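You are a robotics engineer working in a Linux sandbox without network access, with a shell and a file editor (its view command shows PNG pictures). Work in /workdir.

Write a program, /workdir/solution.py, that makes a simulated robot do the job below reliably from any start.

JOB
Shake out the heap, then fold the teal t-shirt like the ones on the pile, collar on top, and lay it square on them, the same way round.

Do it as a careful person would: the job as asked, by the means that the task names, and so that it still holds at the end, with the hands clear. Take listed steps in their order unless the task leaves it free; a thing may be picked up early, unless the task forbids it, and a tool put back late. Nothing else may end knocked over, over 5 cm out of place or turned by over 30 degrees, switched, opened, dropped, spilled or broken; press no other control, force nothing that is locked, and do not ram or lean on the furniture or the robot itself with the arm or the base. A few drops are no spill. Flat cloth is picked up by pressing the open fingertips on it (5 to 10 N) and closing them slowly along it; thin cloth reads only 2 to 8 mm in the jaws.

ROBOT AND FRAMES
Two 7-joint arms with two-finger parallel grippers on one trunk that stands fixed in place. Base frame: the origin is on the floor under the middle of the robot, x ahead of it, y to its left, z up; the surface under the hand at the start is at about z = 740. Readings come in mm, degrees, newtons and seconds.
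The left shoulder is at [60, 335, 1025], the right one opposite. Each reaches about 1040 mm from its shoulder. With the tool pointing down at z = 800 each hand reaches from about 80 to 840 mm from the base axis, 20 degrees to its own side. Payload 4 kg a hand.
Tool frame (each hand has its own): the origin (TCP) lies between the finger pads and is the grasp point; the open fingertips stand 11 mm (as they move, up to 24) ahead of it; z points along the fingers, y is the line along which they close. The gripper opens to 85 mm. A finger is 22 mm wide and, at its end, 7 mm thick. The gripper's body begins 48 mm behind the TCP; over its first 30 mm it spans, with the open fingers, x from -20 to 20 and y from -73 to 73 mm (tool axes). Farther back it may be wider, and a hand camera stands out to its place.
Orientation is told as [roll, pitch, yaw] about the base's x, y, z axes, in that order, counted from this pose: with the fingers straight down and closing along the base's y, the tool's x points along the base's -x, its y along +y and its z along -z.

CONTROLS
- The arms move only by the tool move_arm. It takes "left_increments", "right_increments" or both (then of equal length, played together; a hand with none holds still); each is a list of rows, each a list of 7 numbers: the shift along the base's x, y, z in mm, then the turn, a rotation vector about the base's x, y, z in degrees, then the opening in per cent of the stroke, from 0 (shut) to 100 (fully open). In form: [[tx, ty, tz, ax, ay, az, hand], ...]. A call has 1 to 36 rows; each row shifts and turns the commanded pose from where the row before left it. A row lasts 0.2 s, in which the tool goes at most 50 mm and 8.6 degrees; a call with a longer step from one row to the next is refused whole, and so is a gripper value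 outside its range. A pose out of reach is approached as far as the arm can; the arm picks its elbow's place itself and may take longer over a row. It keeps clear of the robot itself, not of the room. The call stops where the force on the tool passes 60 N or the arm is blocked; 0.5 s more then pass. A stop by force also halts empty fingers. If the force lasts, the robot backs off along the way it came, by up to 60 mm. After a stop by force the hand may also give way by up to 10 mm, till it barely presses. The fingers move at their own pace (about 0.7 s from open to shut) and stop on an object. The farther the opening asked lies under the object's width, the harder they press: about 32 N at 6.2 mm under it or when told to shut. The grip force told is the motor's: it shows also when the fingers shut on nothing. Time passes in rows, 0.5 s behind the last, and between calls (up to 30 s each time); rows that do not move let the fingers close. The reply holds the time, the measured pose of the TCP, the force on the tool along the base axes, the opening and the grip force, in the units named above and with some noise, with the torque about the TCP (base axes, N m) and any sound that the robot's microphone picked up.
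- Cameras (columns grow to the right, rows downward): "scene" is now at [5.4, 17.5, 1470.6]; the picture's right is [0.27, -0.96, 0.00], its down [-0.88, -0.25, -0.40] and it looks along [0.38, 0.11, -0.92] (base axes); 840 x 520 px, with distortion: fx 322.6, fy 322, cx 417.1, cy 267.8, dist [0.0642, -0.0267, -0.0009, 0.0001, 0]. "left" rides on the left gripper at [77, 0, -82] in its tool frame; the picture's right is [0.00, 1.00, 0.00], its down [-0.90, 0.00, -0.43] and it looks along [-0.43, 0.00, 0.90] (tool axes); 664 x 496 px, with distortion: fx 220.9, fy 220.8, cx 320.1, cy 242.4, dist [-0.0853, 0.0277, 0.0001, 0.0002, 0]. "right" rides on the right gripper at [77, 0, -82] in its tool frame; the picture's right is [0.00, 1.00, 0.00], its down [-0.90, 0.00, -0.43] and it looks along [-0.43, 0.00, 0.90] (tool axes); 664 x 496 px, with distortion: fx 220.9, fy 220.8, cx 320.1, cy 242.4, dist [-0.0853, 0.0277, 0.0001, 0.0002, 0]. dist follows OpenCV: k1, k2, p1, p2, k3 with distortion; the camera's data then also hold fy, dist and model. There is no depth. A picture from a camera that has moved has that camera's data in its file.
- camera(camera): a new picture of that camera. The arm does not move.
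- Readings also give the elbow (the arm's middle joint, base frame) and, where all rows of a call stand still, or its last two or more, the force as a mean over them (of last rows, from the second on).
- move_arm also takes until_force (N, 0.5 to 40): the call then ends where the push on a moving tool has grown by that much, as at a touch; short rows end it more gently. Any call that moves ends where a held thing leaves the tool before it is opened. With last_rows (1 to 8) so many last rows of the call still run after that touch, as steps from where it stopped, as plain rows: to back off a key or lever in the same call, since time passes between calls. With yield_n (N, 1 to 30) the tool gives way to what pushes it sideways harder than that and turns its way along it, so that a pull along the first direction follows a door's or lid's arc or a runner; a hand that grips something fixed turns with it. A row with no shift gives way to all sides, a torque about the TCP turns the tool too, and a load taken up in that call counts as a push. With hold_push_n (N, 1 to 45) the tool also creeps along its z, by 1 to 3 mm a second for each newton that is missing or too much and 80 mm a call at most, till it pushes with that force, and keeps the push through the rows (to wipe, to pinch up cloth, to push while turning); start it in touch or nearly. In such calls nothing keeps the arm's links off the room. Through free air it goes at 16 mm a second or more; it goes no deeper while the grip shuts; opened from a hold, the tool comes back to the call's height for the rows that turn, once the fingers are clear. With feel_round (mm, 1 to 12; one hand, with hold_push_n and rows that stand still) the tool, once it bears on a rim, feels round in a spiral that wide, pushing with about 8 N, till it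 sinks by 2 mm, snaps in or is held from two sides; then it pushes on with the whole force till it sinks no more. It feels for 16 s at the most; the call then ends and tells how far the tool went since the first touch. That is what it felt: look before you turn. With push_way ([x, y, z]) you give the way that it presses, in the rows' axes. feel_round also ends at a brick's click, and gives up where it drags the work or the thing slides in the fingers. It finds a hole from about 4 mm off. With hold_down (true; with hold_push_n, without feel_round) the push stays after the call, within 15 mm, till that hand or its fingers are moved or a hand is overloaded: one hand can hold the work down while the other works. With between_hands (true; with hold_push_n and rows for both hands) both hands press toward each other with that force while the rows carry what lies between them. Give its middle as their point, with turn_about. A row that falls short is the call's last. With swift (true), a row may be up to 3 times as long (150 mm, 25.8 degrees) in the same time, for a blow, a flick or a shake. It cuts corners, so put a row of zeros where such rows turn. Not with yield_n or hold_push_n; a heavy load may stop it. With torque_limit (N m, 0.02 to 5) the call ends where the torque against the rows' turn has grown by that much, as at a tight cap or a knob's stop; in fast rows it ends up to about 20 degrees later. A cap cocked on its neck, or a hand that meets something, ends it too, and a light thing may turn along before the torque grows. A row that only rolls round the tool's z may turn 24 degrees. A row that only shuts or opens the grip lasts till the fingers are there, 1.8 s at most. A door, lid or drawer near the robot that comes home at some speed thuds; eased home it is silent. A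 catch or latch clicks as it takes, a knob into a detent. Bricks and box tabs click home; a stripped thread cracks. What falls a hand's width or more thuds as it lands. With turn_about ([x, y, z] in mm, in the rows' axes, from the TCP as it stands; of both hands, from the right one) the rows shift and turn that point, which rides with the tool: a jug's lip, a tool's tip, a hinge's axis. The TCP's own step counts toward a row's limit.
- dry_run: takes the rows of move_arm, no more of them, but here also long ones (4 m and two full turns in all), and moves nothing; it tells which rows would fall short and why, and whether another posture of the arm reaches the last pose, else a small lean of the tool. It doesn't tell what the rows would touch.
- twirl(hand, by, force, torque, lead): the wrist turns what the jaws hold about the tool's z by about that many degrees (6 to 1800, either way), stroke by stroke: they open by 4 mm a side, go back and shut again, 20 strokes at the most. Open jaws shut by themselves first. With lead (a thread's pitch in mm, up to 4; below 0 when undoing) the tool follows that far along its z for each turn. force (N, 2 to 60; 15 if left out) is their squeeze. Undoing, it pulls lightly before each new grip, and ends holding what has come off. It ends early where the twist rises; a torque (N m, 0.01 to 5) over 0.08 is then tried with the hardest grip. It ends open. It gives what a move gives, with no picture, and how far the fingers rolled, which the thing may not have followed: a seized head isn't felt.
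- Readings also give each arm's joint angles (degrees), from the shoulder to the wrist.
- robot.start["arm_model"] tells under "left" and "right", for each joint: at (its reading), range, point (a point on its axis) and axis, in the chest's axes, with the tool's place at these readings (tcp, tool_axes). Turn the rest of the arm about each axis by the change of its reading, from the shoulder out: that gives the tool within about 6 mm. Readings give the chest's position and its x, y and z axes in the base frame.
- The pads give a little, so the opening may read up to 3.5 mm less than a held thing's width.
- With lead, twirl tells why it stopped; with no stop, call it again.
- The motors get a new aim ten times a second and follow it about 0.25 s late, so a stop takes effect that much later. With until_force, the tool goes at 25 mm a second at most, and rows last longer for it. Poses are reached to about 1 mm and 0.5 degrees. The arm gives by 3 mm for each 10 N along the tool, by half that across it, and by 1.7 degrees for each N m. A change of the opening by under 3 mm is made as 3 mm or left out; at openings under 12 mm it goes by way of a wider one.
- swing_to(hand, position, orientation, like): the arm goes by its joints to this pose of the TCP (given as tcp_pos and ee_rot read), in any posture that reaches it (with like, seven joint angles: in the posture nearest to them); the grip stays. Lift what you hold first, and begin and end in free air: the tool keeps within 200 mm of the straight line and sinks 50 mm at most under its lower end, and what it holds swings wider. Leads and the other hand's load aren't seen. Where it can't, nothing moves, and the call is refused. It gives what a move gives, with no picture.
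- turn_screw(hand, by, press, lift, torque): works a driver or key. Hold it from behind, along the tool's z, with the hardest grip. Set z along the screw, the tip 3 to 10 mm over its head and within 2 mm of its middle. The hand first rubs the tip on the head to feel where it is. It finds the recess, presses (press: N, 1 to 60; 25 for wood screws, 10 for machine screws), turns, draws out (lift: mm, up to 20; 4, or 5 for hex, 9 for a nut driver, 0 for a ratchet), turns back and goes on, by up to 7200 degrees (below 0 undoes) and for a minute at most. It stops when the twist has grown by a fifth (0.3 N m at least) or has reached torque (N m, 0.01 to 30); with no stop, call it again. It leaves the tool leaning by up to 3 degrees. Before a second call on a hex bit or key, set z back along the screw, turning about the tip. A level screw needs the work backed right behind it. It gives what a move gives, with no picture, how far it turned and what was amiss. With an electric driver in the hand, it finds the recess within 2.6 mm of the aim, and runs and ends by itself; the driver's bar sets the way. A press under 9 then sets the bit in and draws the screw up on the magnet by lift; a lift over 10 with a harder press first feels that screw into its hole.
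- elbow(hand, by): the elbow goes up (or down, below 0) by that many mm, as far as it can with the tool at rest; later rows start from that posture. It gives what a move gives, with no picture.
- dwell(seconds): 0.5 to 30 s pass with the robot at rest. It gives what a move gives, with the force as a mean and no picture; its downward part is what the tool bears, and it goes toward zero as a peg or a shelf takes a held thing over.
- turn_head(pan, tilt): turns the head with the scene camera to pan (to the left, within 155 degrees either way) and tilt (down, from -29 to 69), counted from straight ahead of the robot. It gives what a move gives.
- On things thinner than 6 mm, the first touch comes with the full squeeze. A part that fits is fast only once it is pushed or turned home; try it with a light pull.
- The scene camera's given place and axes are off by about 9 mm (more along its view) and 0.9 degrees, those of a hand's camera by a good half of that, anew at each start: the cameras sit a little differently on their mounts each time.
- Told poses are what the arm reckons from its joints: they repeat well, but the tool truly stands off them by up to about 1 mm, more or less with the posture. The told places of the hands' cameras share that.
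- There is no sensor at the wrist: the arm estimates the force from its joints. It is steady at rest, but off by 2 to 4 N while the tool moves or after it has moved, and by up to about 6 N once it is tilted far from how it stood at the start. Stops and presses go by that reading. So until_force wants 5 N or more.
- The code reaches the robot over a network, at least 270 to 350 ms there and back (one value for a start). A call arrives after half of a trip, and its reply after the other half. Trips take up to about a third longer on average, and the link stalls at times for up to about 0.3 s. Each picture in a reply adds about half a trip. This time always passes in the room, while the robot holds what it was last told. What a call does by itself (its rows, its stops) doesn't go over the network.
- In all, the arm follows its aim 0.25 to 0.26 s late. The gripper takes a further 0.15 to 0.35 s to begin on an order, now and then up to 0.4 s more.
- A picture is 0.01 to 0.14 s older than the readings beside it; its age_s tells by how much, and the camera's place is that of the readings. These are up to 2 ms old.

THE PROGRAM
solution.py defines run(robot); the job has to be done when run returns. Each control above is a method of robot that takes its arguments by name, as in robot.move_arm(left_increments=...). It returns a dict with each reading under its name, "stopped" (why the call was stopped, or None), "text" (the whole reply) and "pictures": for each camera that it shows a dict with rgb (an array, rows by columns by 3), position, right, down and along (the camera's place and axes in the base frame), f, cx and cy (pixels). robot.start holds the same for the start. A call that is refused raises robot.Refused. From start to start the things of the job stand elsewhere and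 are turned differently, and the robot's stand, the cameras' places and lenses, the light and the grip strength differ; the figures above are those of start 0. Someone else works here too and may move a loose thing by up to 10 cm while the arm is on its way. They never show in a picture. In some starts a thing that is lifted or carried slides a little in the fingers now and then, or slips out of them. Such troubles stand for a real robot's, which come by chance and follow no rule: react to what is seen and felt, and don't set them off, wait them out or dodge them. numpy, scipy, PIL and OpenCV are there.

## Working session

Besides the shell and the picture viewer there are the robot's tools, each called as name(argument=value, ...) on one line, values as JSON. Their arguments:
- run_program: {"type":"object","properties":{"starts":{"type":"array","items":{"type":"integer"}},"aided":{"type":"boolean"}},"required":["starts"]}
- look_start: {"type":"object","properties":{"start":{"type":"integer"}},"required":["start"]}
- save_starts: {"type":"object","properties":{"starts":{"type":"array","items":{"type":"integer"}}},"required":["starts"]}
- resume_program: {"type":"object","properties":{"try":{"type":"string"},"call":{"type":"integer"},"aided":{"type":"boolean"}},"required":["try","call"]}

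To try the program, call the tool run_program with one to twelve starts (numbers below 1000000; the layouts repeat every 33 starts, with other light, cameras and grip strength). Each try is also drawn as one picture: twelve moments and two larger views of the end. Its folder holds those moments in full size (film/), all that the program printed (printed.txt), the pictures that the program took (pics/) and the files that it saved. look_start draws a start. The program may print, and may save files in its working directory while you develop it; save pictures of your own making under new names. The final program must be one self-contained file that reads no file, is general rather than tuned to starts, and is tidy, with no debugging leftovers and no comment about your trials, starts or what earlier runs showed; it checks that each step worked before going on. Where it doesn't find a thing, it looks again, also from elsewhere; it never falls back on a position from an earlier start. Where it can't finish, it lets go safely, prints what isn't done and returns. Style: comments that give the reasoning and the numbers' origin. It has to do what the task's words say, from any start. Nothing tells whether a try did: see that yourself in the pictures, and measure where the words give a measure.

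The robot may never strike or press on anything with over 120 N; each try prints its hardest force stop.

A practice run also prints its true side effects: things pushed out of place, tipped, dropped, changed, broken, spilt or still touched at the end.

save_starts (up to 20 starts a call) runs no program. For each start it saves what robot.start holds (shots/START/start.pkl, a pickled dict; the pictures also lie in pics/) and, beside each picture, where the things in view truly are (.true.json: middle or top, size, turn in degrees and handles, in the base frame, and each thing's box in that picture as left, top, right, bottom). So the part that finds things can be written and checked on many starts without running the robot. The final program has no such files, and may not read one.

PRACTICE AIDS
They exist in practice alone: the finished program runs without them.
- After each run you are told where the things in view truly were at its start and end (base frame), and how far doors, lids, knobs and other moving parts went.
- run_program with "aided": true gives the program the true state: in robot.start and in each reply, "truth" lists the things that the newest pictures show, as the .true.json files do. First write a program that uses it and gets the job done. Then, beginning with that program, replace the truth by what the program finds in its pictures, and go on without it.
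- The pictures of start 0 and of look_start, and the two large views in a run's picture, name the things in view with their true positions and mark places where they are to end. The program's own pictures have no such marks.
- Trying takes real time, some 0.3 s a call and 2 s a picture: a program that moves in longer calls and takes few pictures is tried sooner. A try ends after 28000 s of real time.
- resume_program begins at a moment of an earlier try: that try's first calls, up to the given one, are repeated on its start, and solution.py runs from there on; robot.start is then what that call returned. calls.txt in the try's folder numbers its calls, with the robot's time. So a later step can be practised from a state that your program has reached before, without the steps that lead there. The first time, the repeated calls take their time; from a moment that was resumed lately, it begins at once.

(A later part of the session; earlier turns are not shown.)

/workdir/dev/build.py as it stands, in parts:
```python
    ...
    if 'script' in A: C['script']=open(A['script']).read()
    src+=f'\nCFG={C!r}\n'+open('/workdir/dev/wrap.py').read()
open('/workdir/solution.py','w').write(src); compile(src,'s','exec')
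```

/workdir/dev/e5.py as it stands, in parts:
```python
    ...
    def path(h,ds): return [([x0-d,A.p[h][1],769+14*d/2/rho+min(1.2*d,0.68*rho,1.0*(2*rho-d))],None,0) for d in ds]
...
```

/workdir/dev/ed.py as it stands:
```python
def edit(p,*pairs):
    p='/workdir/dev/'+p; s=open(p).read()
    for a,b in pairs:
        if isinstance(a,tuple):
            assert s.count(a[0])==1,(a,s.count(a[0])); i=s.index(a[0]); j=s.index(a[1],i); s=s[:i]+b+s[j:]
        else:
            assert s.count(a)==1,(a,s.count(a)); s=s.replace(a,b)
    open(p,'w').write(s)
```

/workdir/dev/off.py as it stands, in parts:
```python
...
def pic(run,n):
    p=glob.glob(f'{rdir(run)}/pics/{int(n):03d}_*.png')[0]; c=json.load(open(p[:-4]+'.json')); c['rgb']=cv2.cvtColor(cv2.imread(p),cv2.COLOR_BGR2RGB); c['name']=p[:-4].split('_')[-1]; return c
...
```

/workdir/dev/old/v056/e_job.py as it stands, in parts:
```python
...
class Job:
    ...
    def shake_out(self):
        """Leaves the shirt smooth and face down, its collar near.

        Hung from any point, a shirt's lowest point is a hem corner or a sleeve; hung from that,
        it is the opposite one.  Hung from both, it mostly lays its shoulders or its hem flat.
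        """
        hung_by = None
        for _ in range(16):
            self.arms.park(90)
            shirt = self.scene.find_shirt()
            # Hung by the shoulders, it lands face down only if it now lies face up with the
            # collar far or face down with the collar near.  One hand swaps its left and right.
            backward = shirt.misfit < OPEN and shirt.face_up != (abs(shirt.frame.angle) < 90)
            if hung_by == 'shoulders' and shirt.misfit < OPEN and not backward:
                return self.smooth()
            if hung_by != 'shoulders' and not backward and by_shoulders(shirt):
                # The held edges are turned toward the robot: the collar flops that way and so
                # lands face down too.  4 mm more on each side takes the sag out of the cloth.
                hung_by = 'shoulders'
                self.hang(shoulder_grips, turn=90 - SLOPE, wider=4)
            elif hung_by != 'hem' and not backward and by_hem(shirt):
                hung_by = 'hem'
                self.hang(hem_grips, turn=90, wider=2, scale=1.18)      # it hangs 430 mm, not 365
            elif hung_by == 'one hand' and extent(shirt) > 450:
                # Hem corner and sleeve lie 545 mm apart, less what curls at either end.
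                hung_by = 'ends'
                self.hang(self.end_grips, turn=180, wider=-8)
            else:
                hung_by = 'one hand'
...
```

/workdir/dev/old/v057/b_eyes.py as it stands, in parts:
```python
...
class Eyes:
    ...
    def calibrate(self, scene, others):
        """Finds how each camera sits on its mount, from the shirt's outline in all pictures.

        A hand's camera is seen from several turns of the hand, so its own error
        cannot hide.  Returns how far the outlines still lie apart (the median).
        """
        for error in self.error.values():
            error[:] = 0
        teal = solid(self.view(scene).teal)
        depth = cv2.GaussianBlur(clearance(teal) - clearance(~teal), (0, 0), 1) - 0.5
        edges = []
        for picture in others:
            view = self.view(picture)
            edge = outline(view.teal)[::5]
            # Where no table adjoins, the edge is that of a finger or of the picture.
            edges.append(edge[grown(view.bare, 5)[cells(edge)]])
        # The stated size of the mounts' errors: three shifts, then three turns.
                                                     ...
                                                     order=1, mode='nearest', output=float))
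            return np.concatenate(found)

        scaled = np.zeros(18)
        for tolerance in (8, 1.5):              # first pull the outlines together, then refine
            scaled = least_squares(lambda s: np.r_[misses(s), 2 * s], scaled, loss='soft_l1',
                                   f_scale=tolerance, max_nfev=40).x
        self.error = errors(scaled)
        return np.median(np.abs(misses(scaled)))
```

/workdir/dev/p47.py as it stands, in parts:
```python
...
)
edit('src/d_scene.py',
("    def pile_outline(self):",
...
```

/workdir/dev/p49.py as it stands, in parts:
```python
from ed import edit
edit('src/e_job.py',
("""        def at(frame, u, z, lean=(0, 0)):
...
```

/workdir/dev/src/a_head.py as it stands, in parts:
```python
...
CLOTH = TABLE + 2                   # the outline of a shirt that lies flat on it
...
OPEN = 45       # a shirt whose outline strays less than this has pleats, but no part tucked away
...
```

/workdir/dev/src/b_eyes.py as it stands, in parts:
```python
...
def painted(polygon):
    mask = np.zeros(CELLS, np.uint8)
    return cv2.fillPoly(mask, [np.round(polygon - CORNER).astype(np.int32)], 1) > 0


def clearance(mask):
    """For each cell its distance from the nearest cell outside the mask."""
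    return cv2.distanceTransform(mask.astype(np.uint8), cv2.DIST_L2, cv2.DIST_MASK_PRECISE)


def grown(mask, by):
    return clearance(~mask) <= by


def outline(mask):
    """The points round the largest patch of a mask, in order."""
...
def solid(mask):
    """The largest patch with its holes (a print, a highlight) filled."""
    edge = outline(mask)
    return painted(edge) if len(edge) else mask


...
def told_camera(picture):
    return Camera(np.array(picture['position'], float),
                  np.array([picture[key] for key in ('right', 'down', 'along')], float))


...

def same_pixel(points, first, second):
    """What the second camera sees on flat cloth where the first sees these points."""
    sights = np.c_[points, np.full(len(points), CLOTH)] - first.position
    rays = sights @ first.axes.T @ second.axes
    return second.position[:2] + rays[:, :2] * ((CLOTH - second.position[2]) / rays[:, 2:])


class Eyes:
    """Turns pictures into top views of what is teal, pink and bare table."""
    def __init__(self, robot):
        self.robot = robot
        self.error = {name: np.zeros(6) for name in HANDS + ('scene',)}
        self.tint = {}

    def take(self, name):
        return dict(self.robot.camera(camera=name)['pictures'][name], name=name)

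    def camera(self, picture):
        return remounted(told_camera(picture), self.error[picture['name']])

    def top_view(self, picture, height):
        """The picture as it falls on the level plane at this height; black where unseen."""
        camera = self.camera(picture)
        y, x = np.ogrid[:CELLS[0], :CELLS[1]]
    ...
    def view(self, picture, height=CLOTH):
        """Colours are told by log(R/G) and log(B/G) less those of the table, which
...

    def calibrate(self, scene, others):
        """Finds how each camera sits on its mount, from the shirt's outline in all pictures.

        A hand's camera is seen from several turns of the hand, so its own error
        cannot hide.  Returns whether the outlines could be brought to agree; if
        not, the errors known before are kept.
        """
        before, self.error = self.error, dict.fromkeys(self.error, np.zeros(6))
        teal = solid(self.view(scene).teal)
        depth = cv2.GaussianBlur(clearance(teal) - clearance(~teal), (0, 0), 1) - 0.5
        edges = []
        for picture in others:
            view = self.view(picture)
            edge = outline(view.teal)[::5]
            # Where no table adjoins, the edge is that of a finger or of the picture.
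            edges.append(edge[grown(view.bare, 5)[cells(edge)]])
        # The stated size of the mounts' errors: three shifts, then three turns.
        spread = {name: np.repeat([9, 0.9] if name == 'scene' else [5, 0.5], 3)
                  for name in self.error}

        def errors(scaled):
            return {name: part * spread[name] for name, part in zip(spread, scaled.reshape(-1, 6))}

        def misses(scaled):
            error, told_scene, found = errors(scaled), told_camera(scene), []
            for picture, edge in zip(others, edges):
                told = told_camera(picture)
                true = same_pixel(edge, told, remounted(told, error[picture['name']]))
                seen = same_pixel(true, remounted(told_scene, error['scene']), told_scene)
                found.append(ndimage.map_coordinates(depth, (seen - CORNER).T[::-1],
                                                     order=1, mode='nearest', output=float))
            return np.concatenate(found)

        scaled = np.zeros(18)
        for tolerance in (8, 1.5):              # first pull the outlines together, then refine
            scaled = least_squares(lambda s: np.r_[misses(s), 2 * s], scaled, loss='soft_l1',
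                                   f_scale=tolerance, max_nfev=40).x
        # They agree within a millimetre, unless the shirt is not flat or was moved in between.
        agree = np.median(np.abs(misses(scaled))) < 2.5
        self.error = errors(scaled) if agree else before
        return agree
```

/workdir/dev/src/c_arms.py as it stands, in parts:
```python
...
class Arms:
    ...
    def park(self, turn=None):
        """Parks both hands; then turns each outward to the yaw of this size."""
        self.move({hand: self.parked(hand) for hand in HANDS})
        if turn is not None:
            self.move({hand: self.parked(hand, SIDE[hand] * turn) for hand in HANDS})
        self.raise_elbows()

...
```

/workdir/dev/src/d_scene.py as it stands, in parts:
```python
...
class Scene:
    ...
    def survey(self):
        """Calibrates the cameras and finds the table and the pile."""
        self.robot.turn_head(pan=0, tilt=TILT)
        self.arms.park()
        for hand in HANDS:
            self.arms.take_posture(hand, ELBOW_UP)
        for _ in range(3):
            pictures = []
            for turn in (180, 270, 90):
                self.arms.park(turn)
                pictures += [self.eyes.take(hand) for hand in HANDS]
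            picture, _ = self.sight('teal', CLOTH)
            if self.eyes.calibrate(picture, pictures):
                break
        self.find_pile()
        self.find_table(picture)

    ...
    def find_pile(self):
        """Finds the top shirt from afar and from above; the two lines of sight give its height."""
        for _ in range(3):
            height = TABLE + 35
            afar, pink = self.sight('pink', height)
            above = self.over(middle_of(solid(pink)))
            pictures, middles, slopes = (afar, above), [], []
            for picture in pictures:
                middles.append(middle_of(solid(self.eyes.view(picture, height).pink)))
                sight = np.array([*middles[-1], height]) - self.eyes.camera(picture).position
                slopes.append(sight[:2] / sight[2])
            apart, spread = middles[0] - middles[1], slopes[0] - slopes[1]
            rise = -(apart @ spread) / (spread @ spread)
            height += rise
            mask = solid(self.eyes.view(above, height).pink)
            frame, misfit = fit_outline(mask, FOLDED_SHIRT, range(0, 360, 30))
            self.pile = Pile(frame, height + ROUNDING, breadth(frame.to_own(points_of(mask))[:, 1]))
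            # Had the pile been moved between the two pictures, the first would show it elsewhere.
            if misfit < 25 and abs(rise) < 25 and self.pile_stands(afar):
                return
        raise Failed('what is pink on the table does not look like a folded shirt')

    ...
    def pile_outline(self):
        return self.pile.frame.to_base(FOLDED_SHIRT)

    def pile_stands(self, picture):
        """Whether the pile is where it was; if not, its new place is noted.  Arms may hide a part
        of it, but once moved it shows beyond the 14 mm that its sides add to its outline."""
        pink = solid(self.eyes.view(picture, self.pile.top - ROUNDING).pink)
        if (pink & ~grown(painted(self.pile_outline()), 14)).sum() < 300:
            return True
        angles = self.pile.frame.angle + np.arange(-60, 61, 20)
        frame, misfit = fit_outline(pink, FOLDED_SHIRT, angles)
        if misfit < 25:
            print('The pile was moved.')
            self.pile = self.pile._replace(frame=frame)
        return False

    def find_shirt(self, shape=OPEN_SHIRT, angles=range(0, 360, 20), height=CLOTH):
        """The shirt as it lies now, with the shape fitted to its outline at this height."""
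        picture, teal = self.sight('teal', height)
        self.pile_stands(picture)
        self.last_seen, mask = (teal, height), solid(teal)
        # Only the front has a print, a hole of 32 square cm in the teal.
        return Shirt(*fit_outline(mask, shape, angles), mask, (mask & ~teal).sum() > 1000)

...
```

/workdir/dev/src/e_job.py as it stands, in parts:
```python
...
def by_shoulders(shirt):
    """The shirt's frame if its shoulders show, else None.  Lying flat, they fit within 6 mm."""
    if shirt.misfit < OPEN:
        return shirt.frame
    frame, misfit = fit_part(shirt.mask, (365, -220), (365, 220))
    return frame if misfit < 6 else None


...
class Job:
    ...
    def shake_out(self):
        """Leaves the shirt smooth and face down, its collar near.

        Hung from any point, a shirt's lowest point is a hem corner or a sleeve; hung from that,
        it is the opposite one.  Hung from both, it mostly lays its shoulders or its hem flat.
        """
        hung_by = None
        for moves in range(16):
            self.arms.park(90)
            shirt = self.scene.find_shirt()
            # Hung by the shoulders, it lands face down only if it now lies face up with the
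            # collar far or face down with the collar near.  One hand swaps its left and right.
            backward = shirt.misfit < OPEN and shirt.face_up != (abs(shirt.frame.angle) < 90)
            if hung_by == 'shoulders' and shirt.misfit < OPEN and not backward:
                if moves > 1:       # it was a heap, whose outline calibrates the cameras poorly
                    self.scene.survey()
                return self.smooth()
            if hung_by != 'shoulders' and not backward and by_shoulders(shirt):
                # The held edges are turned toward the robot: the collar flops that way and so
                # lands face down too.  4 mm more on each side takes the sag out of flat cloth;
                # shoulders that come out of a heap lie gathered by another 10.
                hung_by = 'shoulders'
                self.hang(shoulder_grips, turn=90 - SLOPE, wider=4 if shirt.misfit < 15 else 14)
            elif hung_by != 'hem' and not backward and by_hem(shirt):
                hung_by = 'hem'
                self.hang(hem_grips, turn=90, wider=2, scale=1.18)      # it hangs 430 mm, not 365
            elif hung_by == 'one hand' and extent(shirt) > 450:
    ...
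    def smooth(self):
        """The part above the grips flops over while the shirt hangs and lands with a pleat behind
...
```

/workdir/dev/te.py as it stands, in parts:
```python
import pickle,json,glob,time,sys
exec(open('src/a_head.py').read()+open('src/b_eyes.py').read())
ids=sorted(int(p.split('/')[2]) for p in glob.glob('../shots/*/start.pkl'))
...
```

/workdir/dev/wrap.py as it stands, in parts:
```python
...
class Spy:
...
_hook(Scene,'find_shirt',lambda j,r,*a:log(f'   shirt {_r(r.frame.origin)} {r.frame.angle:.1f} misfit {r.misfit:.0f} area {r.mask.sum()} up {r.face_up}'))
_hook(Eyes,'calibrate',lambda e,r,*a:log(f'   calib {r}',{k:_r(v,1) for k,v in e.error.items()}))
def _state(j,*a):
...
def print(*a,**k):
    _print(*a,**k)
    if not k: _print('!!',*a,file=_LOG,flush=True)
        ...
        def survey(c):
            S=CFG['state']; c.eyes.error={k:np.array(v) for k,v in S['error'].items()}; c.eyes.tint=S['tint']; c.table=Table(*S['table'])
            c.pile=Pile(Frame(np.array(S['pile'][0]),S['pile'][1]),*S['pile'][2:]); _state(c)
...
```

View /workdir/dev/s.jpg

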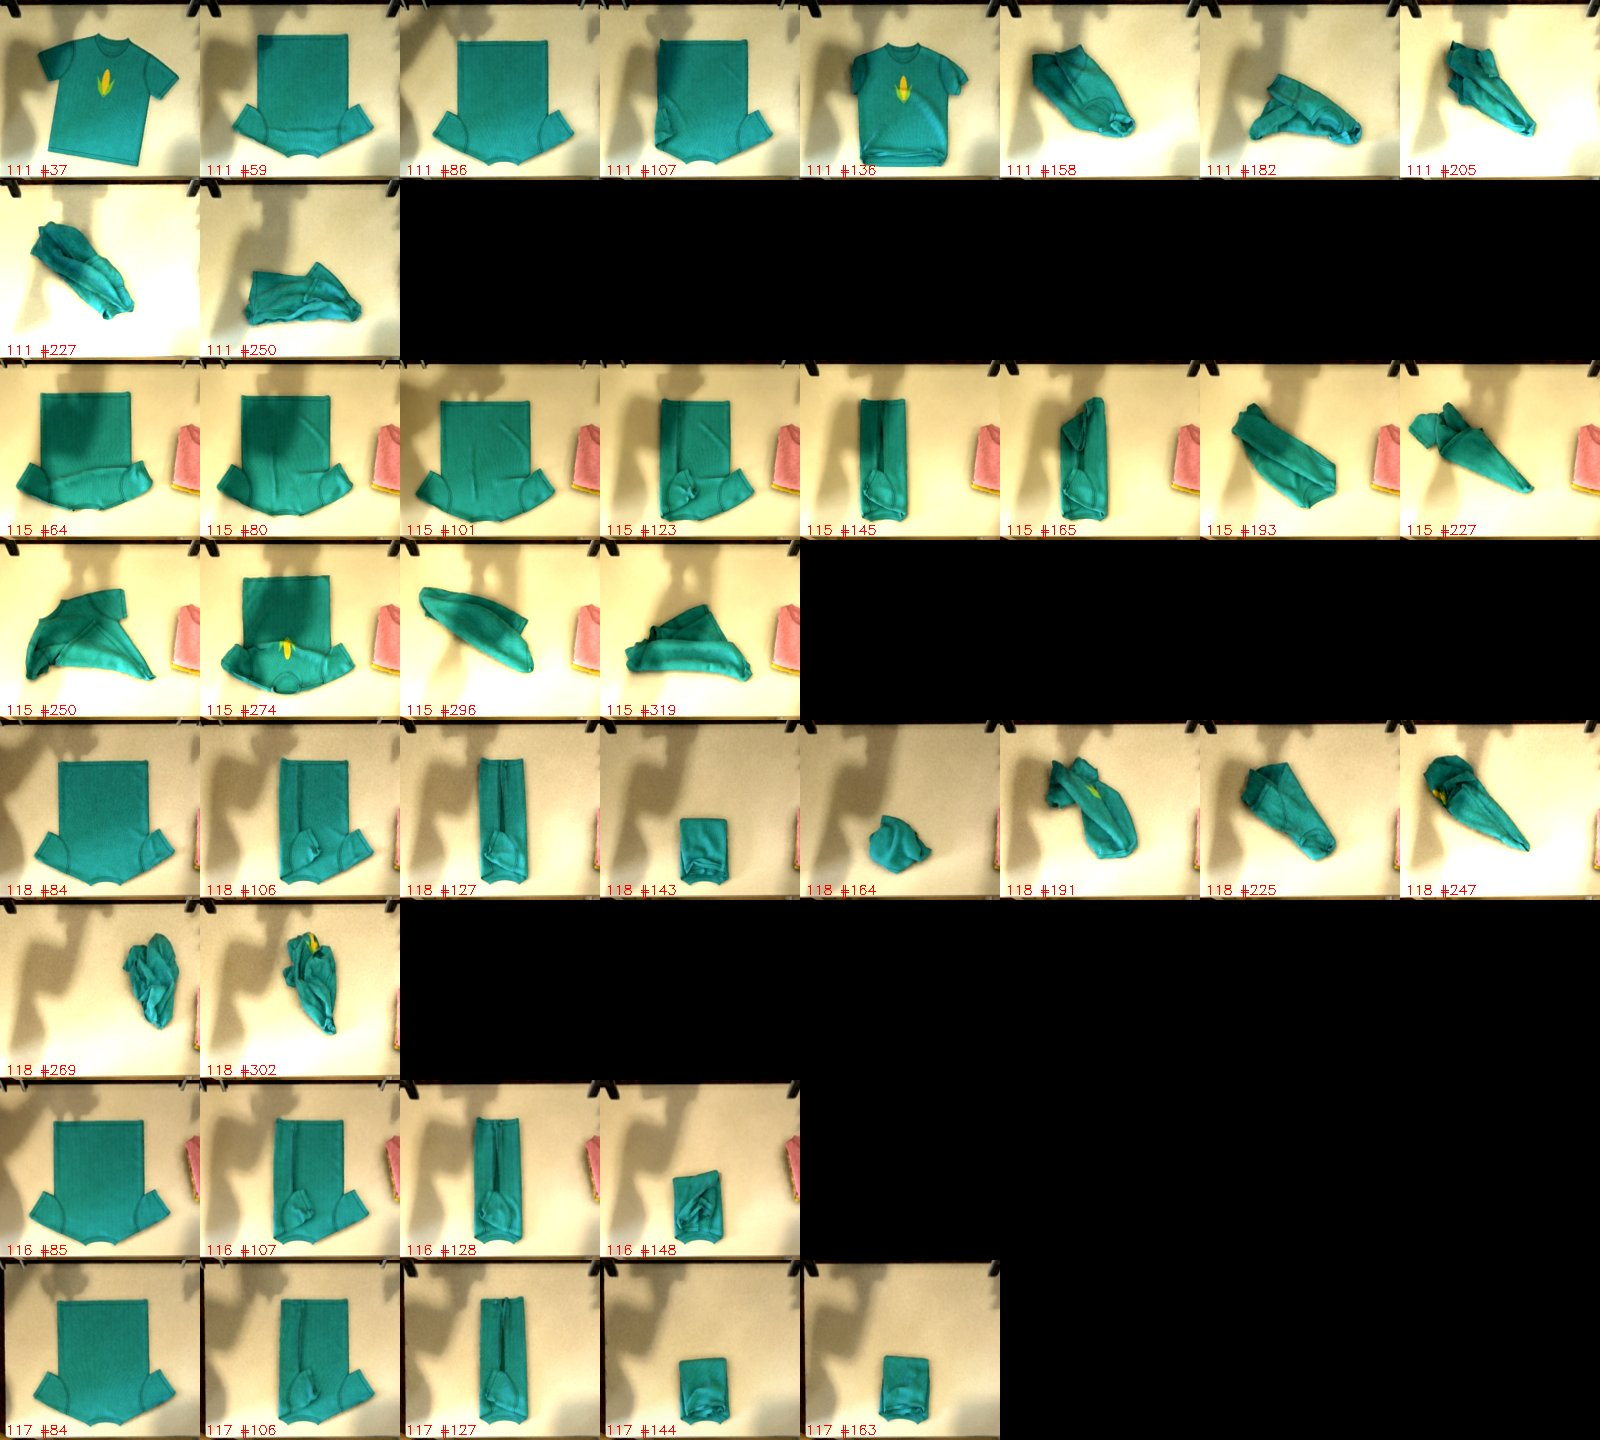

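```bash
cd /workdir/dev; cat off.py; cat > /tmp/e3.py <<'EOF'
import sys; sys.path.insert(0,'/workdir/dev')
from ed import edit
edit('src/b_eyes.py',
('''def same_pixel(points, first, second):
    """What the second camera sees on flat cloth where the first sees these points."""
    sights = np.c_[points, np.full(len(points), CLOTH)] - first.position
''','''def same_pixel(points, height, first, second):
    """What the second camera sees at this height where the first sees these points."""
    sights = np.c_[points, np.full(len(points), height)] - first.position
'''),
('((CLOTH - second.position[2])','((height - second.position[2])'),
('''    def calibrate(self, scene, others):
        """Finds how each camera sits on its mount, from the shirt's outline in all pictures.
''','''    def calibrate(self, scene, others, colour, height):
        """Finds how each camera sits on its mount, from a shirt's outline in all pictures.
'''),
('''        teal = solid(self.view(scene).teal)
        depth = cv2.GaussianBlur(clearance(teal) - clearance(~teal), (0, 0), 1) - 0.5
''','''        mask = solid(getattr(self.view(scene, height), colour))
        depth = cv2.GaussianBlur(clearance(mask) - clearance(~mask), (0, 0), 1) - 0.5
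'''),
('''            view = self.view(picture)
            edge = outline(view.teal)[::5]
''','''            view = self.view(picture, height)
            edge = outline(getattr(view, colour))[::5]
'''),
('same_pixel(edge, told,','same_pixel(edge, height, told,'),
('same_pixel(true, remounted','same_pixel(true, height, remounted'),
)
EOF
python3 /tmp/e3.py; cat > cp.py <<'EOF'
exec(open('/workdir/dev/off.py').read())
from multiprocessing import Pool
def one(d):
    run=os.path.basename(d); fs=[os.path.basename(p) for p in sorted(glob.glob(d+'/pics/*.png')) if not os.path.basename(p).startswith('000')]
    P=[pic(run,f[:3]) for f in fs[:7]]; assert fs[6].endswith('scene.png'),fs[:8]
    E=Eyes(None); E.calibrate(P[6],P[:6],'teal',CLOTH); good=E.camera(P[6])
    pts=np.array([(x,y) for x in(280,500,700) for y in(-200,30,260)],float)
    out=[np.linalg.norm(same_pixel(pts,CLOTH,good,told_camera(P[6]))-pts,axis=1)]
    s=''
    for h in(775,765):
        F=Eyes(None); ok=F.calibrate(P[6],P[:6],'pink',h); out.append(np.linalg.norm(same_pixel(pts,CLOTH,good,F.camera(P[6]))-pts,axis=1)); s+=f' {ok}'
    return run+s+''.join(f'  | mean {o.mean():4.1f} max {o.max():4.1f}' for o in out)
with Pool(4) as p:
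    for r in p.map(one,sorted(glob.glob('/workdir/runs/059*'))+sorted(glob.glob('/workdir/runs/060*'))): print(r)
EOF
time python3 cp.py
```

```text
import pickle,json,glob,time,sys,os
exec(''.join(open(p).read() for p in sorted(glob.glob('/workdir/dev/src/*.py'))))
if os.path.exists('/workdir/dev/s.jpg'): os.remove('/workdir/dev/s.jpg')
def rdir(run): return f'/workdir/runs/{run}' if os.path.isdir(f'/workdir/runs/{run}') else sorted(glob.glob(f'/workdir/runs/{run}*'))[0]
def eyes_of(run):
    S=pickle.load(open(rdir(run)+'/state.pkl','rb')); E=Eyes(None); E.error={k:np.array(v) for k,v in S['error'].items()}; E.tint=S['tint']; return E,S
def pic(run,n):
    p=glob.glob(f'{rdir(run)}/pics/{int(n):03d}_*.png')[0]; c=json.load(open(p[:-4]+'.json')); c['rgb']=cv2.cvtColor(cv2.imread(p),cv2.COLOR_BGR2RGB); c['name']=p[:-4].split('_')[-1]; return c
def patch(top,frame,u0,u1,v0,v1,s=1.):
    """top view resampled in a frame: u up, v left; returns BGR image and a mapper"""
    U,V=np.meshgrid(np.arange(u1,u0,-s),np.arange(v1,v0,-s),indexing='ij'); P=frame.to_base(np.stack([U,V],-1))-CORNER
    im=cv2.remap(top,P[...,0].astype('f4'),P[...,1].astype('f4'),cv2.INTER_CUBIC)
    return np.ascontiguousarray(np.clip(im[...,::-1],0,255).astype('u1')),(lambda uv:np.round(np.c_[(v1-np.array(uv)[:,1])/s,(u1-np.array(uv)[:,0])/s]).astype(np.int32))
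059_start2036 True True  | mean  9.5 max 16.7  | mean  4.1 max  7.2  | mean  5.0 max  6.7
059_start2037 True True  | mean  5.9 max  8.1  | mean  4.3 max  8.9  | mean  7.8 max 13.3
059_start2038 False False  | mean 11.7 max 17.1  | mean 11.7 max 17.1  | mean 11.7 max 17.1
059_start2039 True True  | mean 25.7 max 34.3  | mean  5.8 max 14.1  | mean  8.8 max 20.5
059_start2040 True True  | mean 14.6 max 18.3  | mean 23.1 max 41.1  | mean 32.0 max 57.9
059_start2041 True True  | mean  3.5 max  6.1  | mean 19.9 max 32.7  | mean 18.5 max 29.6
059_start2042 True True  | mean  9.0 max 14.3  | mean 13.0 max 21.6  | mean 16.7 max 26.4
059_start2043 True True  | mean 10.6 max 16.3  | mean 10.9 max 15.0  | mean  4.9 max  8.0
059_start2044 True True  | mean  6.2 max  8.4  | mean 98.3 max 164.9  | mean 99.2 max 164.5
059_start2045 True True  | mean 15.6 max 17.7  | mean  5.6 max 10.0  | mean  8.2 max 19.0
059_start2046 True True  | mean 17.8 max 21.1  | mean 15.7 max 29.1  | mean 19.6 max 38.3
059_start2047 True True  | mean  4.6 max  8.5  | mean  5.7 max 10.4  | mean  8.9 max 17.0
060_start110 True True  | mean 21.7 max 32.4  | mean 34.4 max 56.6  | mean 35.2 max 60.7
060_start111 True True  | mean 16.3 max 23.6  | mean 17.1 max 28.6  | mean 13.9 max 25.4
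060_start112 True True  | mean  6.5 max  9.8  | mean 11.4 max 19.4  | mean 14.3 max 23.7
060_start113 True True  | mean 16.2 max 19.7  | mean  6.2 max 13.8  | mean  5.8 max 12.5
060_start114 True True  | mean  5.9 max 10.3  | mean  7.7 max 10.7  | mean  6.1 max  9.2
060_start115 True True  | mean  4.9 max  6.5  | mean 11.3 max 19.7  | mean 14.1 max 24.8
060_start116 True True  | mean 16.2 max 18.4  | mean  8.9 max 16.6  | mean  6.7 max 13.9
060_start117 True True  | mean  9.0 max 12.0  | mean 17.3 max 27.2  | mean 15.3 max 26.1
060_start118 True True  | mean 22.1 max 24.7  | mean  9.2 max 15.2  | mean  6.9 max 12.7
060_start119 True True  | mean 24.7 max 34.5  | mean 17.3 max 30.7  | mean 17.6 max 35.2
real	1m10.319s
user	2m2.456s
sys	0m3.512s
```

```bash
cd /workdir/dev; cat > cp.py <<'EOF'
exec(open('/workdir/dev/off.py').read())
from multiprocessing import Pool
src=open('/workdir/dev/src/b_eyes.py').read()
import textwrap
code=textwrap.dedent(src[src.index('    def calibrate'):]).replace('colour, height):','colour, height, w):').replace('np.r_[misses(s), 2 * s]','np.r_[w*misses(s), 2 * s]').replace('f_scale=tolerance','f_scale=tolerance if w==1 else 100').replace('errors(scaled) if agree else before','errors(scaled)').replace('return agree','return np.median(np.abs(misses(scaled)))')
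exec(code); Eyes.cal2=calibrate
def one(d):
    run=os.path.basename(d); fs=[os.path.basename(p) for p in sorted(glob.glob(d+'/pics/*.png')) if not os.path.basename(p).startswith('000')]
    P=[pic(run,f[:3]) for f in fs[:7]]; assert fs[6].endswith('scene.png'),fs[:8]
    E=Eyes(None); E.calibrate(P[6],P[:6],'teal',CLOTH); good=E.camera(P[6])
    pts=np.array([(x,y) for x in(280,500,700) for y in(-200,30,260)],float)
    out=[np.linalg.norm(same_pixel(pts,CLOTH,good,told_camera(P[6]))-pts,axis=1)]
    s=''
    for w,Q in((.1,P[:6]),(.04,P[:6]),(.04,P[1:6:2]),(.02,P[:6])):
        F=Eyes(None); ok=F.cal2(P[6],Q,'pink',775,w); out.append(np.linalg.norm(same_pixel(pts,CLOTH,good,F.camera(P[6]))-pts,axis=1)); s+=f' {ok:.1f}'
    print(run+s+''.join(f'  | {o.mean():4.1f} {o.max():4.1f}' for o in out)); return [o.mean() for o in out]
with Pool(4) as p:
    r=np.array(p.map(one,sorted(glob.glob('/workdir/runs/059*'))+sorted(glob.glob('/workdir/runs/060*')))); print(r.mean(0),r.max(0))
EOF
time python3 cp.py
```

```text
059_start2040 4.1 4.2 3.8 5.8  | 14.6 18.3  |  5.6 10.6  |  3.7  5.4  |  1.4  2.7  |  3.9  6.0
059_start2041 3.1 3.5 3.1 4.6  |  3.5  6.1  |  2.3  4.2  |  3.7  6.4  |  3.6  5.7  |  4.2  6.9
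060_start112 2.5 3.6 3.2 4.7  |  6.5  9.8  |  7.6  9.3  | 12.0 15.6  | 12.9 16.9  | 12.3 16.5
060_start113 3.1 3.2 3.6 3.7  | 16.2 19.7  |  5.7  7.5  |  6.4  9.1  |  6.4  8.8  |  6.4  9.7
059_start2042 2.6 4.1 4.2 5.1  |  9.0 14.3  |  7.0 12.3  | 14.4 24.0  | 13.8 23.3  | 17.1 28.5
059_start2043 3.4 3.9 3.2 3.8  | 10.6 16.3  |  6.3 11.2  |  5.2  8.5  |  5.9  9.3  |  5.0  8.2
059_start2044 6.6 5.4 4.7 4.7  |  6.2  8.4  |  8.5 16.6  |  5.2  8.8  |  6.7 10.4  |  6.4  9.7
059_start2045 4.0 4.2 4.8 5.2  | 15.6 17.7  |  3.4  6.5  |  3.5  7.0  |  3.9  7.1  |  4.7  9.2
060_start118 4.5 4.9 3.9 6.7  | 22.1 24.7  | 11.5 16.1  |  7.1 11.7  |  6.5 10.5  |  8.6 13.1
060_start119 5.3 5.7 4.6 6.4  | 24.7 34.5  | 11.4 15.5  | 12.9 16.9  | 12.4 16.8  | 13.7 18.4
059_start2038 4.2 5.6 4.2 6.4  | 11.7 17.1  | 12.5 19.3  |  7.7 11.9  |  9.2 13.4  |  6.4 10.2
059_start2039 3.6 4.1 3.3 4.5  | 25.7 34.3  |  7.1 12.1  |  7.5 11.6  |  8.3 11.8  |  6.4  9.7
060_start110 2.3 2.2 2.2 2.9  | 21.7 32.4  |  7.6 10.3  | 10.8 17.4  | 12.5 20.4  | 13.5 21.2
060_start111 4.0 4.9 2.9 6.9  | 16.3 23.6  | 22.5 32.5  | 17.5 25.5  | 18.3 25.2  | 16.9 24.3
060_start116 3.7 3.6 3.4 6.1  | 16.2 18.4  |  4.4  5.7  |  3.8  5.0  |  4.1  5.1  |  5.9  7.5
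060_start117 5.0 4.9 5.9 6.1  |  9.0 12.0  | 11.8 15.3  | 12.3 15.5  | 17.2 21.3  | 10.7 14.0
059_start2036 5.1 4.9 5.1 4.4  |  9.5 16.7  | 11.5 18.8  | 13.3 21.6  | 12.4 20.3  | 14.2 23.1
059_start2037 3.3 3.0 3.6 4.1  |  5.9  8.1  |  6.6 10.7  |  5.5 10.2  |  6.8 12.3  |  4.5  7.9
059_start2046 3.7 4.1 3.3 4.6  | 17.8 21.1  |  7.9 13.2  |  3.7  5.2  |  3.5  5.2  |  4.0  6.0
059_start2047 2.5 3.3 3.0 3.9  |  4.6  8.5  |  8.3 12.3  |  7.4 11.9  |  7.5 12.0  |  6.6 11.0
060_start114 4.1 3.9 2.6 4.3  |  5.9 10.3  |  3.1  3.5  |  4.3  8.2  |  5.0  8.7  |  4.3  8.7
060_start115 3.2 2.5 2.7 2.1  |  4.9  6.5  |  8.0  9.8  |  7.3 10.3  |  8.6 11.7  |  6.5  9.3
[12.64426457  8.20311024  7.96175381  8.50355891  8.27486609] [25.68212585 22.45242671 17.46991242 18.34104538 17.11270951]
real	1m21.834s
user	2m25.660s
sys	0m5.685s
```

```bash
cd /workdir/dev; echo first; for d in ../runs/05[0-8]*; do grep -m1 -oE "calib [0-9.]+" $d/log.txt 2>/dev/null; done | awk '{print $2}' | sort -n | uniq -c | tr '\n' ' '; echo; echo later;  for d in ../runs/04* ../runs/05[0-8]*; do x=$(grep -oE "calib [0-9.]+" $d/log.txt 2>/dev/null | tail -n +2 | tr '\n' ' '); [ -n "$x" ] && echo $d $x; done; grep -h calib ../runs/058_start100/log.txt ../runs/058_start102/log.txt
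```

```text
first
      1 0.53       2 0.54       3 0.55       2 0.56       4 0.57       3 0.58       8 0.59       3 0.60       4 0.61       7 0.62       8 0.63       8 0.64       4 0.65       4 0.66       1 0.67       2 0.68       1 0.69       1 0.70       1 0.72       1 0.73 
later
../runs/058_start100 calib 1.33
../runs/058_start102 calib 1.06
../runs/058_start104 calib 1.16
../runs/058_start107 calib 5.66 calib 5.58 calib 5.60
../runs/058_start108 calib 1.01
../runs/058_start109 calib 3.66 calib 3.63 calib 3.80
   calib 0.63 {'left': [1.8, 2.7, -0.2, -0.0, 0.2, -0.1], 'right': [-2.2, -3.3, 4.0, -0.2, -0.1, -0.1], 'scene': [-5.2, 4.8, -11.7, 0.5, -0.3, 0.2]}
   calib 1.33 {'left': [1.0, -1.2, 1.9, -0.4, 0.2, 0.1], 'right': [-4.0, -3.1, 6.7, -0.1, 0.1, -0.1], 'scene': [-8.1, -1.2, -9.6, 0.1, -0.1, 0.2]}
   calib 0.60 {'left': [1.1, -4.8, -0.2, -0.5, 0.1, 0.2], 'right': [-0.8, -2.0, 2.9, -0.1, -0.1, -0.1], 'scene': [-7.3, 10.8, 5.7, 0.3, -0.2, -0.4]}
   calib 1.06 {'left': [2.1, -4.3, 2.6, -0.3, -0.0, 0.2], 'right': [-1.1, -2.7, 5.4, -0.0, -0.0, -0.0], 'scene': [-4.1, 8.0, 6.5, 0.0, -0.4, -0.4]}
```

```bash
cd /workdir/dev; grep -E "   shirt|^==" ../runs/060_start111/log.txt | sed -n 8,18p; cp old/v057/b_eyes.py src/b_eyes.py; cat > /tmp/e4.py <<'EOF'
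import sys; sys.path.insert(0,'/workdir/dev')
from ed import edit
edit('src/b_eyes.py',
('''        self.tint = {}

''','''        self.tint = {}
        # How far apart the cameras see the shirt's outline, calibrated as they now are:
        # under 1 mm on a flat shirt, over 3 mm on a heap.
        self.apart = np.inf

    @property
    def doubt(self):
        """By the stated errors of its mount, the scene camera is so far off until calibrated."""
        return 0 if self.apart < 2.5 else 35

'''),
('''        cannot hide.  Returns how far the outlines still lie apart (the median).
        """
        for error in self.error.values():
            error[:] = 0
''','''        cannot hide.  The result is kept if the outlines agree better than before.
        """
        before, self.error = self.error, dict.fromkeys(self.error, np.zeros(6))
'''),
('''        self.error = errors(scaled)
        return np.median(np.abs(misses(scaled)))
''','''        apart = np.median(np.abs(misses(scaled)))
        if apart < min(2.5, self.apart):
            self.error, self.apart = errors(scaled), apart
        else:
            self.error = before
'''))
edit('src/d_scene.py',
('''        for _ in range(3):
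            pictures = []
''','''        for _ in range(2):      # the shirt may be moved between the pictures
            pictures = []
'''),
('''            if self.eyes.calibrate(picture, pictures):
''','''            self.eyes.calibrate(picture, pictures)
            if not self.eyes.doubt:
'''),
('abs(rise) < 25 and','abs(rise) < 25 + self.eyes.doubt and'),
('grown(painted(self.pile_outline()), 14)).sum()','grown(painted(self.pile_outline()), 14 + self.eyes.doubt)).sum()'))
edit('src/e_job.py',
(('''        for moves in range(16):''','''                # The held edges'''),'''        for _ in range(16):
            if hung_by and self.scene.eyes.apart > 1.5:     # it may now lie flatter than before
                self.scene.survey()
            self.arms.park(90)
            shirt = self.scene.find_shirt()
            # Hung by its hem, the shirt lies open but for its sleeves, which stand out by 95 mm.
            spread = shirt.misfit < (100 if hung_by == 'hem' else OPEN)
            # Hung by the shoulders, it lands face down only if it now lies face up with the
            # collar far or face down with the collar near.  One hand swaps its left and right.
            backward = spread and shirt.face_up != (abs(shirt.frame.angle) < 90)
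            if hung_by == 'shoulders' and spread and not backward:
                return self.smooth()
            if hung_by != 'shoulders' and not backward and (spread or by_shoulders(shirt)):
'''))
w=open('/workdir/dev/wrap.py').read().replace("calib {r}","calib {e.apart:.2f}")
open('/workdir/dev/wrap.py','w').write(w)
EOF
python3 /tmp/e4.py; awk 'length>100{print FILENAME": "FNR}' src/*.py; sed -n '/def shake_out/,/def draw_out/p' src/e_job.py
python3 mk_r1.py 120=heap 121=heap 122=heap 123=hang:2:1:left 124=hang:3:3:right 125=hang:1:1:left 126=fold_side:1:5:right 127=lay_on_pile:4:2:left && python3 build.py script=r1.py most=900
```

```text
== slip
== let_go done at call 106, 194s, 608r
   shirt [692, 1] 179.6 misfit 78 area 146473 up False
   shirt [690, 41] 179.8 misfit 45 area 146446 up False
   shirt [692, 1] 179.6 misfit 78 area 146411 up False
== hang by hem_grips
   shirt [692, 1] 179.6 misfit 78 area 146426 up False
   shirt [233, -1] 1.0 misfit 69 area 144212 up True
   shirt [233, -1] 1.0 misfit 69 area 144215 up True
== draw_out done at call 153, 285s, 968r
   shirt [754, -144] 137.1 misfit 244 area 72063 up False
    def shake_out(self):
        """Leaves the shirt smooth and face down, its collar near.

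        Hung from any point, a shirt's lowest point is a hem corner or a sleeve; hung from that,
        it is the opposite one.  Hung from both, it mostly lays its shoulders or its hem flat.
        """
        hung_by = None
        for _ in range(16):
            if hung_by and self.scene.eyes.apart > 1.5:     # it may now lie flatter than before
                self.scene.survey()
            self.arms.park(90)
            shirt = self.scene.find_shirt()
            # Hung by its hem, the shirt lies open but for its sleeves, which stand out by 95 mm.
            spread = shirt.misfit < (100 if hung_by == 'hem' else OPEN)
            # Hung by the shoulders, it lands face down only if it now lies face up with the
            # collar far or face down with the collar near.  One hand swaps its left and right.
            backward = spread and shirt.face_up != (abs(shirt.frame.angle) < 90)
            if hung_by == 'shoulders' and spread and not backward:
                return self.smooth()
            if hung_by != 'shoulders' and not backward and (spread or by_shoulders(shirt)):
                # The held edges are turned toward the robot: the collar flops that way and so
                # lands face down too.  4 mm more on each side takes the sag out of flat cloth;
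                # shoulders that come out of a heap lie gathered by another 10.
                hung_by = 'shoulders'
                self.hang(shoulder_grips, turn=90 - SLOPE, wider=4 if shirt.misfit < 15 else 14)
            elif hung_by != 'hem' and not backward and by_hem(shirt):
                hung_by = 'hem'
                self.hang(hem_grips, turn=90, wider=2, scale=1.18)      # it hangs 430 mm, not 365
            elif hung_by == 'one hand' and extent(shirt) > 450:
                # Hem corner and sleeve lie 545 mm apart, less what curls at either end.
                hung_by = 'ends'
                self.hang(self.end_grips, turn=180, wider=-8)
            else:
                hung_by = 'one hand'
                self.draw_out()
        raise Failed('the heap does not come open')

    def draw_out(self):
```

run_program(starts=[120,121,122,123,124,125,126,127])

```text
start 120: the program ran to its end; ended at 1499 s after 834 calls; force stops 0; side effects: none; picture: runs/061_start120/film.png
truly, at the start (base frame, mm): teal t-shirt middle [447.0, 44.0, 742.0], its own corners (two of the hem, then the upper outer ends) [[211.0, 204.0, 742.0], [220.0, -129.0, 742.0], [569.0, -205.0, 743.0], [555.0, 299.0, 743.0]], the middle of its top edge [650.0, 50.0, 742.0], 100% lying open; folded pink t-shirt middle [507.0, -414.0, 771.0], turned -96.0 degrees; folded yellow t-shirt middle [505.0, -428.0, 750.0], turned -98.0 degrees
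truly, at the end (base frame, mm): teal t-shirt middle [476.0, -445.0, 794.0], its own corners (two of the hem, then the upper outer ends) [[550.0, -416.0, 784.0], [557.0, -499.0, 787.0], [559.0, -427.0, 782.0], [518.0, -503.0, 804.0]], the middle of its top edge [589.0, -487.0, 783.0], 27% lying open; folded pink t-shirt middle [507.0, -414.0, 771.0], turned -96.0 degrees; folded yellow t-shirt middle [505.0, -428.0, 750.0], turned -98.0 degrees
case heap
The pile was moved.
The pile was moved.
The pile was moved.
As what is pink on the table does not look like a folded shirt, going on with shaking out.
The pile was moved.
The pile was moved.
The pile was moved.
As what is pink on the table does not look like a folded shirt, going on with shaking out.
The shirt was moved or the fingers missed it; looking again.
As a corner of the shirt is not where its outline says, going on with shaking out.
The shirt lies folded on the pile, within 7 mm of edges and size.

start 121: the program ran to its end; ended at 918 s after 532 calls; force stops 0; side effects: none; picture: runs/061_start121/film.png
truly, at the start (base frame, mm): teal t-shirt middle [500.0, 3.0, 742.0], its own corners (two of the hem, then the upper outer ends) [[291.0, 197.0, 742.0], [250.0, -133.0, 742.0], [583.0, -261.0, 743.0], [645.0, 239.0, 743.0]], the middle of its top edge [701.0, -22.0, 742.0], 100% lying open; folded pink t-shirt middle [423.0, -429.0, 771.0], turned -85.0 degrees; folded yellow t-shirt middle [425.0, -435.0, 750.0], turned -88.0 degrees
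truly, at the end (base frame, mm): teal t-shirt middle [415.0, -434.0, 795.0], its own corners (two of the hem, then the upper outer ends) [[500.0, -407.0, 791.0], [495.0, -487.0, 792.0], [473.0, -379.0, 800.0], [454.0, -473.0, 806.0]], the middle of its top edge [528.0, -428.0, 783.0], 28% lying open; folded pink t-shirt middle [422.0, -429.0, 771.0], turned -85.0 degrees; folded yellow t-shirt middle [425.0, -435.0, 750.0], turned -88.0 degrees
case heap
As the shirt does not lie smooth, going on with shaking out.
The shirt lies folded on the pile, within 13 mm of edges and size.

start 122: the program ran to its end; ended at 733 s after 434 calls; force stops 0; side effects: none; picture: runs/061_start122/film.png
truly, at the start (base frame, mm): teal t-shirt middle [503.0, 7.0, 742.0], its own corners (two of the hem, then the upper outer ends) [[259.0, 155.0, 742.0], [286.0, -177.0, 742.0], [638.0, -235.0, 743.0], [597.0, 268.0, 743.0]], the middle of its top edge [705.0, 24.0, 742.0], 100% lying open; folded pink t-shirt middle [377.0, -377.0, 771.0], turned -76.0 degrees; folded yellow t-shirt middle [379.0, -379.0, 750.0], turned -79.0 degrees
truly, at the end (base frame, mm): teal t-shirt middle [372.0, -377.0, 795.0], its own corners (two of the hem, then the upper outer ends) [[446.0, -343.0, 792.0], [449.0, -381.0, 789.0], [397.0, -306.0, 802.0], [420.0, -413.0, 803.0]], the middle of its top edge [484.0, -352.0, 783.0], 27% lying open; folded pink t-shirt middle [377.0, -377.0, 771.0], turned -76.0 degrees; folded yellow t-shirt middle [379.0, -379.0, 750.0], turned -79.0 degrees
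case heap
As the left hand has lost the cloth, going on with shaking out.
The shirt was moved or the fingers missed it; looking again.
As the left hand has lost the cloth, going on with shaking out.
The shirt lies folded on the pile, within 5 mm of edges and size.

start 123: the program ran to its end; ended at 1551 s after 816 calls; force stops 0; side effects: none; picture: runs/061_start123/film.png
truly, at the start (base frame, mm): teal t-shirt middle [488.0, 9.0, 742.0], its own corners (two of the hem, then the upper outer ends) [[286.0, 210.0, 742.0], [233.0, -118.0, 742.0], [561.0, -258.0, 743.0], [642.0, 240.0, 743.0]], the middle of its top edge [688.0, -24.0, 742.0], 100% lying open; folded pink t-shirt middle [497.0, -398.0, 771.0], turned -99.0 degrees; folded yellow t-shirt middle [494.0, -412.0, 750.0], turned -101.0 degrees
truly, at the end (base frame, mm): teal t-shirt middle [493.0, -401.0, 795.0], its own corners (two of the hem, then the upper outer ends) [[563.0, -403.0, 788.0], [556.0, -424.0, 790.0], [554.0, -344.0, 801.0], [547.0, -453.0, 802.0]], the middle of its top edge [607.0, -430.0, 781.0], 28% lying open; folded pink t-shirt middle [496.0, -398.0, 771.0], turned -99.0 degrees; folded yellow t-shirt middle [494.0, -412.0, 750.0], turned -101.0 degrees
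case hang:2:1:left
As a slip was forced, going on with shaking out.
The shirt was moved or the fingers missed it; looking again.
As the heap does not come open, going on with shaking out.
The shirt was moved or the fingers missed it; looking again.
The shirt lies folded on the pile, within 11 mm of edges and size.

start 124: the program ran to its end; ended at 659 s after 348 calls; force stops 0; side effects: none; picture: runs/061_start124/film.png
truly, at the start (base frame, mm): teal t-shirt middle [527.0, -58.0, 742.0], its own corners (two of the hem, then the upper outer ends) [[360.0, 173.0, 742.0], [255.0, -143.0, 742.0], [555.0, -333.0, 742.0], [715.0, 145.0, 743.0]], the middle of its top edge [719.0, -122.0, 742.0], 100% lying open; folded pink t-shirt middle [504.0, -513.0, 771.0], turned -80.0 degrees; folded yellow t-shirt middle [507.0, -515.0, 750.0], turned -82.0 degrees
truly, at the end (base frame, mm): teal t-shirt middle [494.0, -519.0, 794.0], its own corners (two of the hem, then the upper outer ends) [[562.0, -468.0, 788.0], [580.0, -541.0, 786.0], [535.0, -464.0, 796.0], [560.0, -541.0, 794.0]], the middle of its top edge [617.0, -503.0, 783.0], 29% lying open; folded pink t-shirt middle [504.0, -513.0, 771.0], turned -80.0 degrees; potato middle [400.0, 620.0, 1076.0], turned 8.0 degrees
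case hang:3:3:right
As a slip was forced, going on with shaking out.
The shirt lies folded on the pile, within 20 mm of edges and size.

start 125: the program ran to its end; ended at 340 s after 194 calls; force stops 0; side effects: none; picture: runs/061_start125/film.png
truly, at the start (base frame, mm): teal t-shirt middle [482.0, 41.0, 742.0], its own corners (two of the hem, then the upper outer ends) [[283.0, 245.0, 742.0], [225.0, -83.0, 742.0], [552.0, -227.0, 743.0], [638.0, 270.0, 743.0]], the middle of its top edge [682.0, 6.0, 742.0], 100% lying open; folded pink t-shirt middle [478.0, -386.0, 771.0], turned -93.0 degrees; folded yellow t-shirt middle [476.0, -397.0, 750.0], turned -95.0 degrees
truly, at the end (base frame, mm): teal t-shirt middle [477.0, -384.0, 795.0], its own corners (two of the hem, then the upper outer ends) [[552.0, -362.0, 795.0], [560.0, -425.0, 786.0], [522.0, -320.0, 799.0], [527.0, -423.0, 805.0]], the middle of its top edge [592.0, -385.0, 781.0], 27% lying open; folded pink t-shirt middle [478.0, -386.0, 771.0], turned -93.0 degrees; folded yellow t-shirt middle [476.0, -397.0, 750.0], turned -95.0 degrees
case hang:1:1:left
As a slip was forced, going on with shaking out.
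The shirt lies folded on the pile, within 7 mm of edges and size.

start 126: the program ran to its end; ended at 1539 s after 849 calls; force stops 0; side effects: none; picture: runs/061_start126/film.png
truly, at the start (base frame, mm): teal t-shirt middle [472.0, 108.0, 742.0], its own corners (two of the hem, then the upper outer ends) [[221.0, 242.0, 742.0], [265.0, -88.0, 742.0], [619.0, -127.0, 743.0], [552.0, 373.0, 743.0]], the middle of its top edge [673.0, 134.0, 742.0], 100% lying open; folded pink t-shirt middle [513.0, -355.0, 771.0], turned -100.0 degrees; folded yellow t-shirt middle [510.0, -368.0, 750.0], turned -102.0 degrees
truly, at the end (base frame, mm): teal t-shirt middle [505.0, -353.0, 795.0], its own corners (two of the hem, then the upper outer ends) [[571.0, -355.0, 789.0], [572.0, -400.0, 790.0], [559.0, -299.0, 794.0], [557.0, -397.0, 804.0]], the middle of its top edge [618.0, -385.0, 783.0], 28% lying open; folded pink t-shirt middle [513.0, -355.0, 771.0], turned -100.0 degrees; folded yellow t-shirt middle [510.0, -368.0, 750.0], turned -102.0 degrees
case fold_side:1:5:right
As a slip was forced, going on with shaking out.
The shirt was moved or the fingers missed it; looking again.
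As the shirt strays 28 mm from the outline of a strip, going on with shaking out.
As the shirt does not lie smooth, going on with shaking out.
The shirt lies folded on the pile, within 10 mm of edges and size.

start 127: the program ran to its end; ended at 1107 s after 594 calls; force stops 0; side effects: none; picture: runs/061_start127/film.png
truly, at the start (base frame, mm): teal t-shirt middle [499.0, -7.0, 742.0], its own corners (two of the hem, then the upper outer ends) [[239.0, 109.0, 742.0], [306.0, -217.0, 742.0], [662.0, -231.0, 743.0], [560.0, 263.0, 743.0]], the middle of its top edge [698.0, 34.0, 742.0], 100% lying open; folded pink t-shirt middle [390.0, -417.0, 771.0], turned -84.0 degrees; folded yellow t-shirt middle [392.0, -422.0, 750.0], turned -87.0 degrees
truly, at the end (base frame, mm): teal t-shirt middle [385.0, -419.0, 794.0], its own corners (two of the hem, then the upper outer ends) [[458.0, -396.0, 787.0], [460.0, -432.0, 787.0], [435.0, -364.0, 794.0], [449.0, -448.0, 805.0]], the middle of its top edge [499.0, -410.0, 783.0], 29% lying open; folded pink t-shirt middle [390.0, -417.0, 771.0], turned -84.0 degrees; folded yellow t-shirt middle [392.0, -422.0, 750.0], turned -87.0 degrees
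case lay_on_pile:4:2:left
As a slip was forced, going on with shaking out.
As the cloth has slipped out of the fingers, going on with shaking out.
As the shirt strays 83 mm from the outline of an open shirt, going on with shaking out.
The shirt lies folded on the pile, within 11 mm of edges and size.
```

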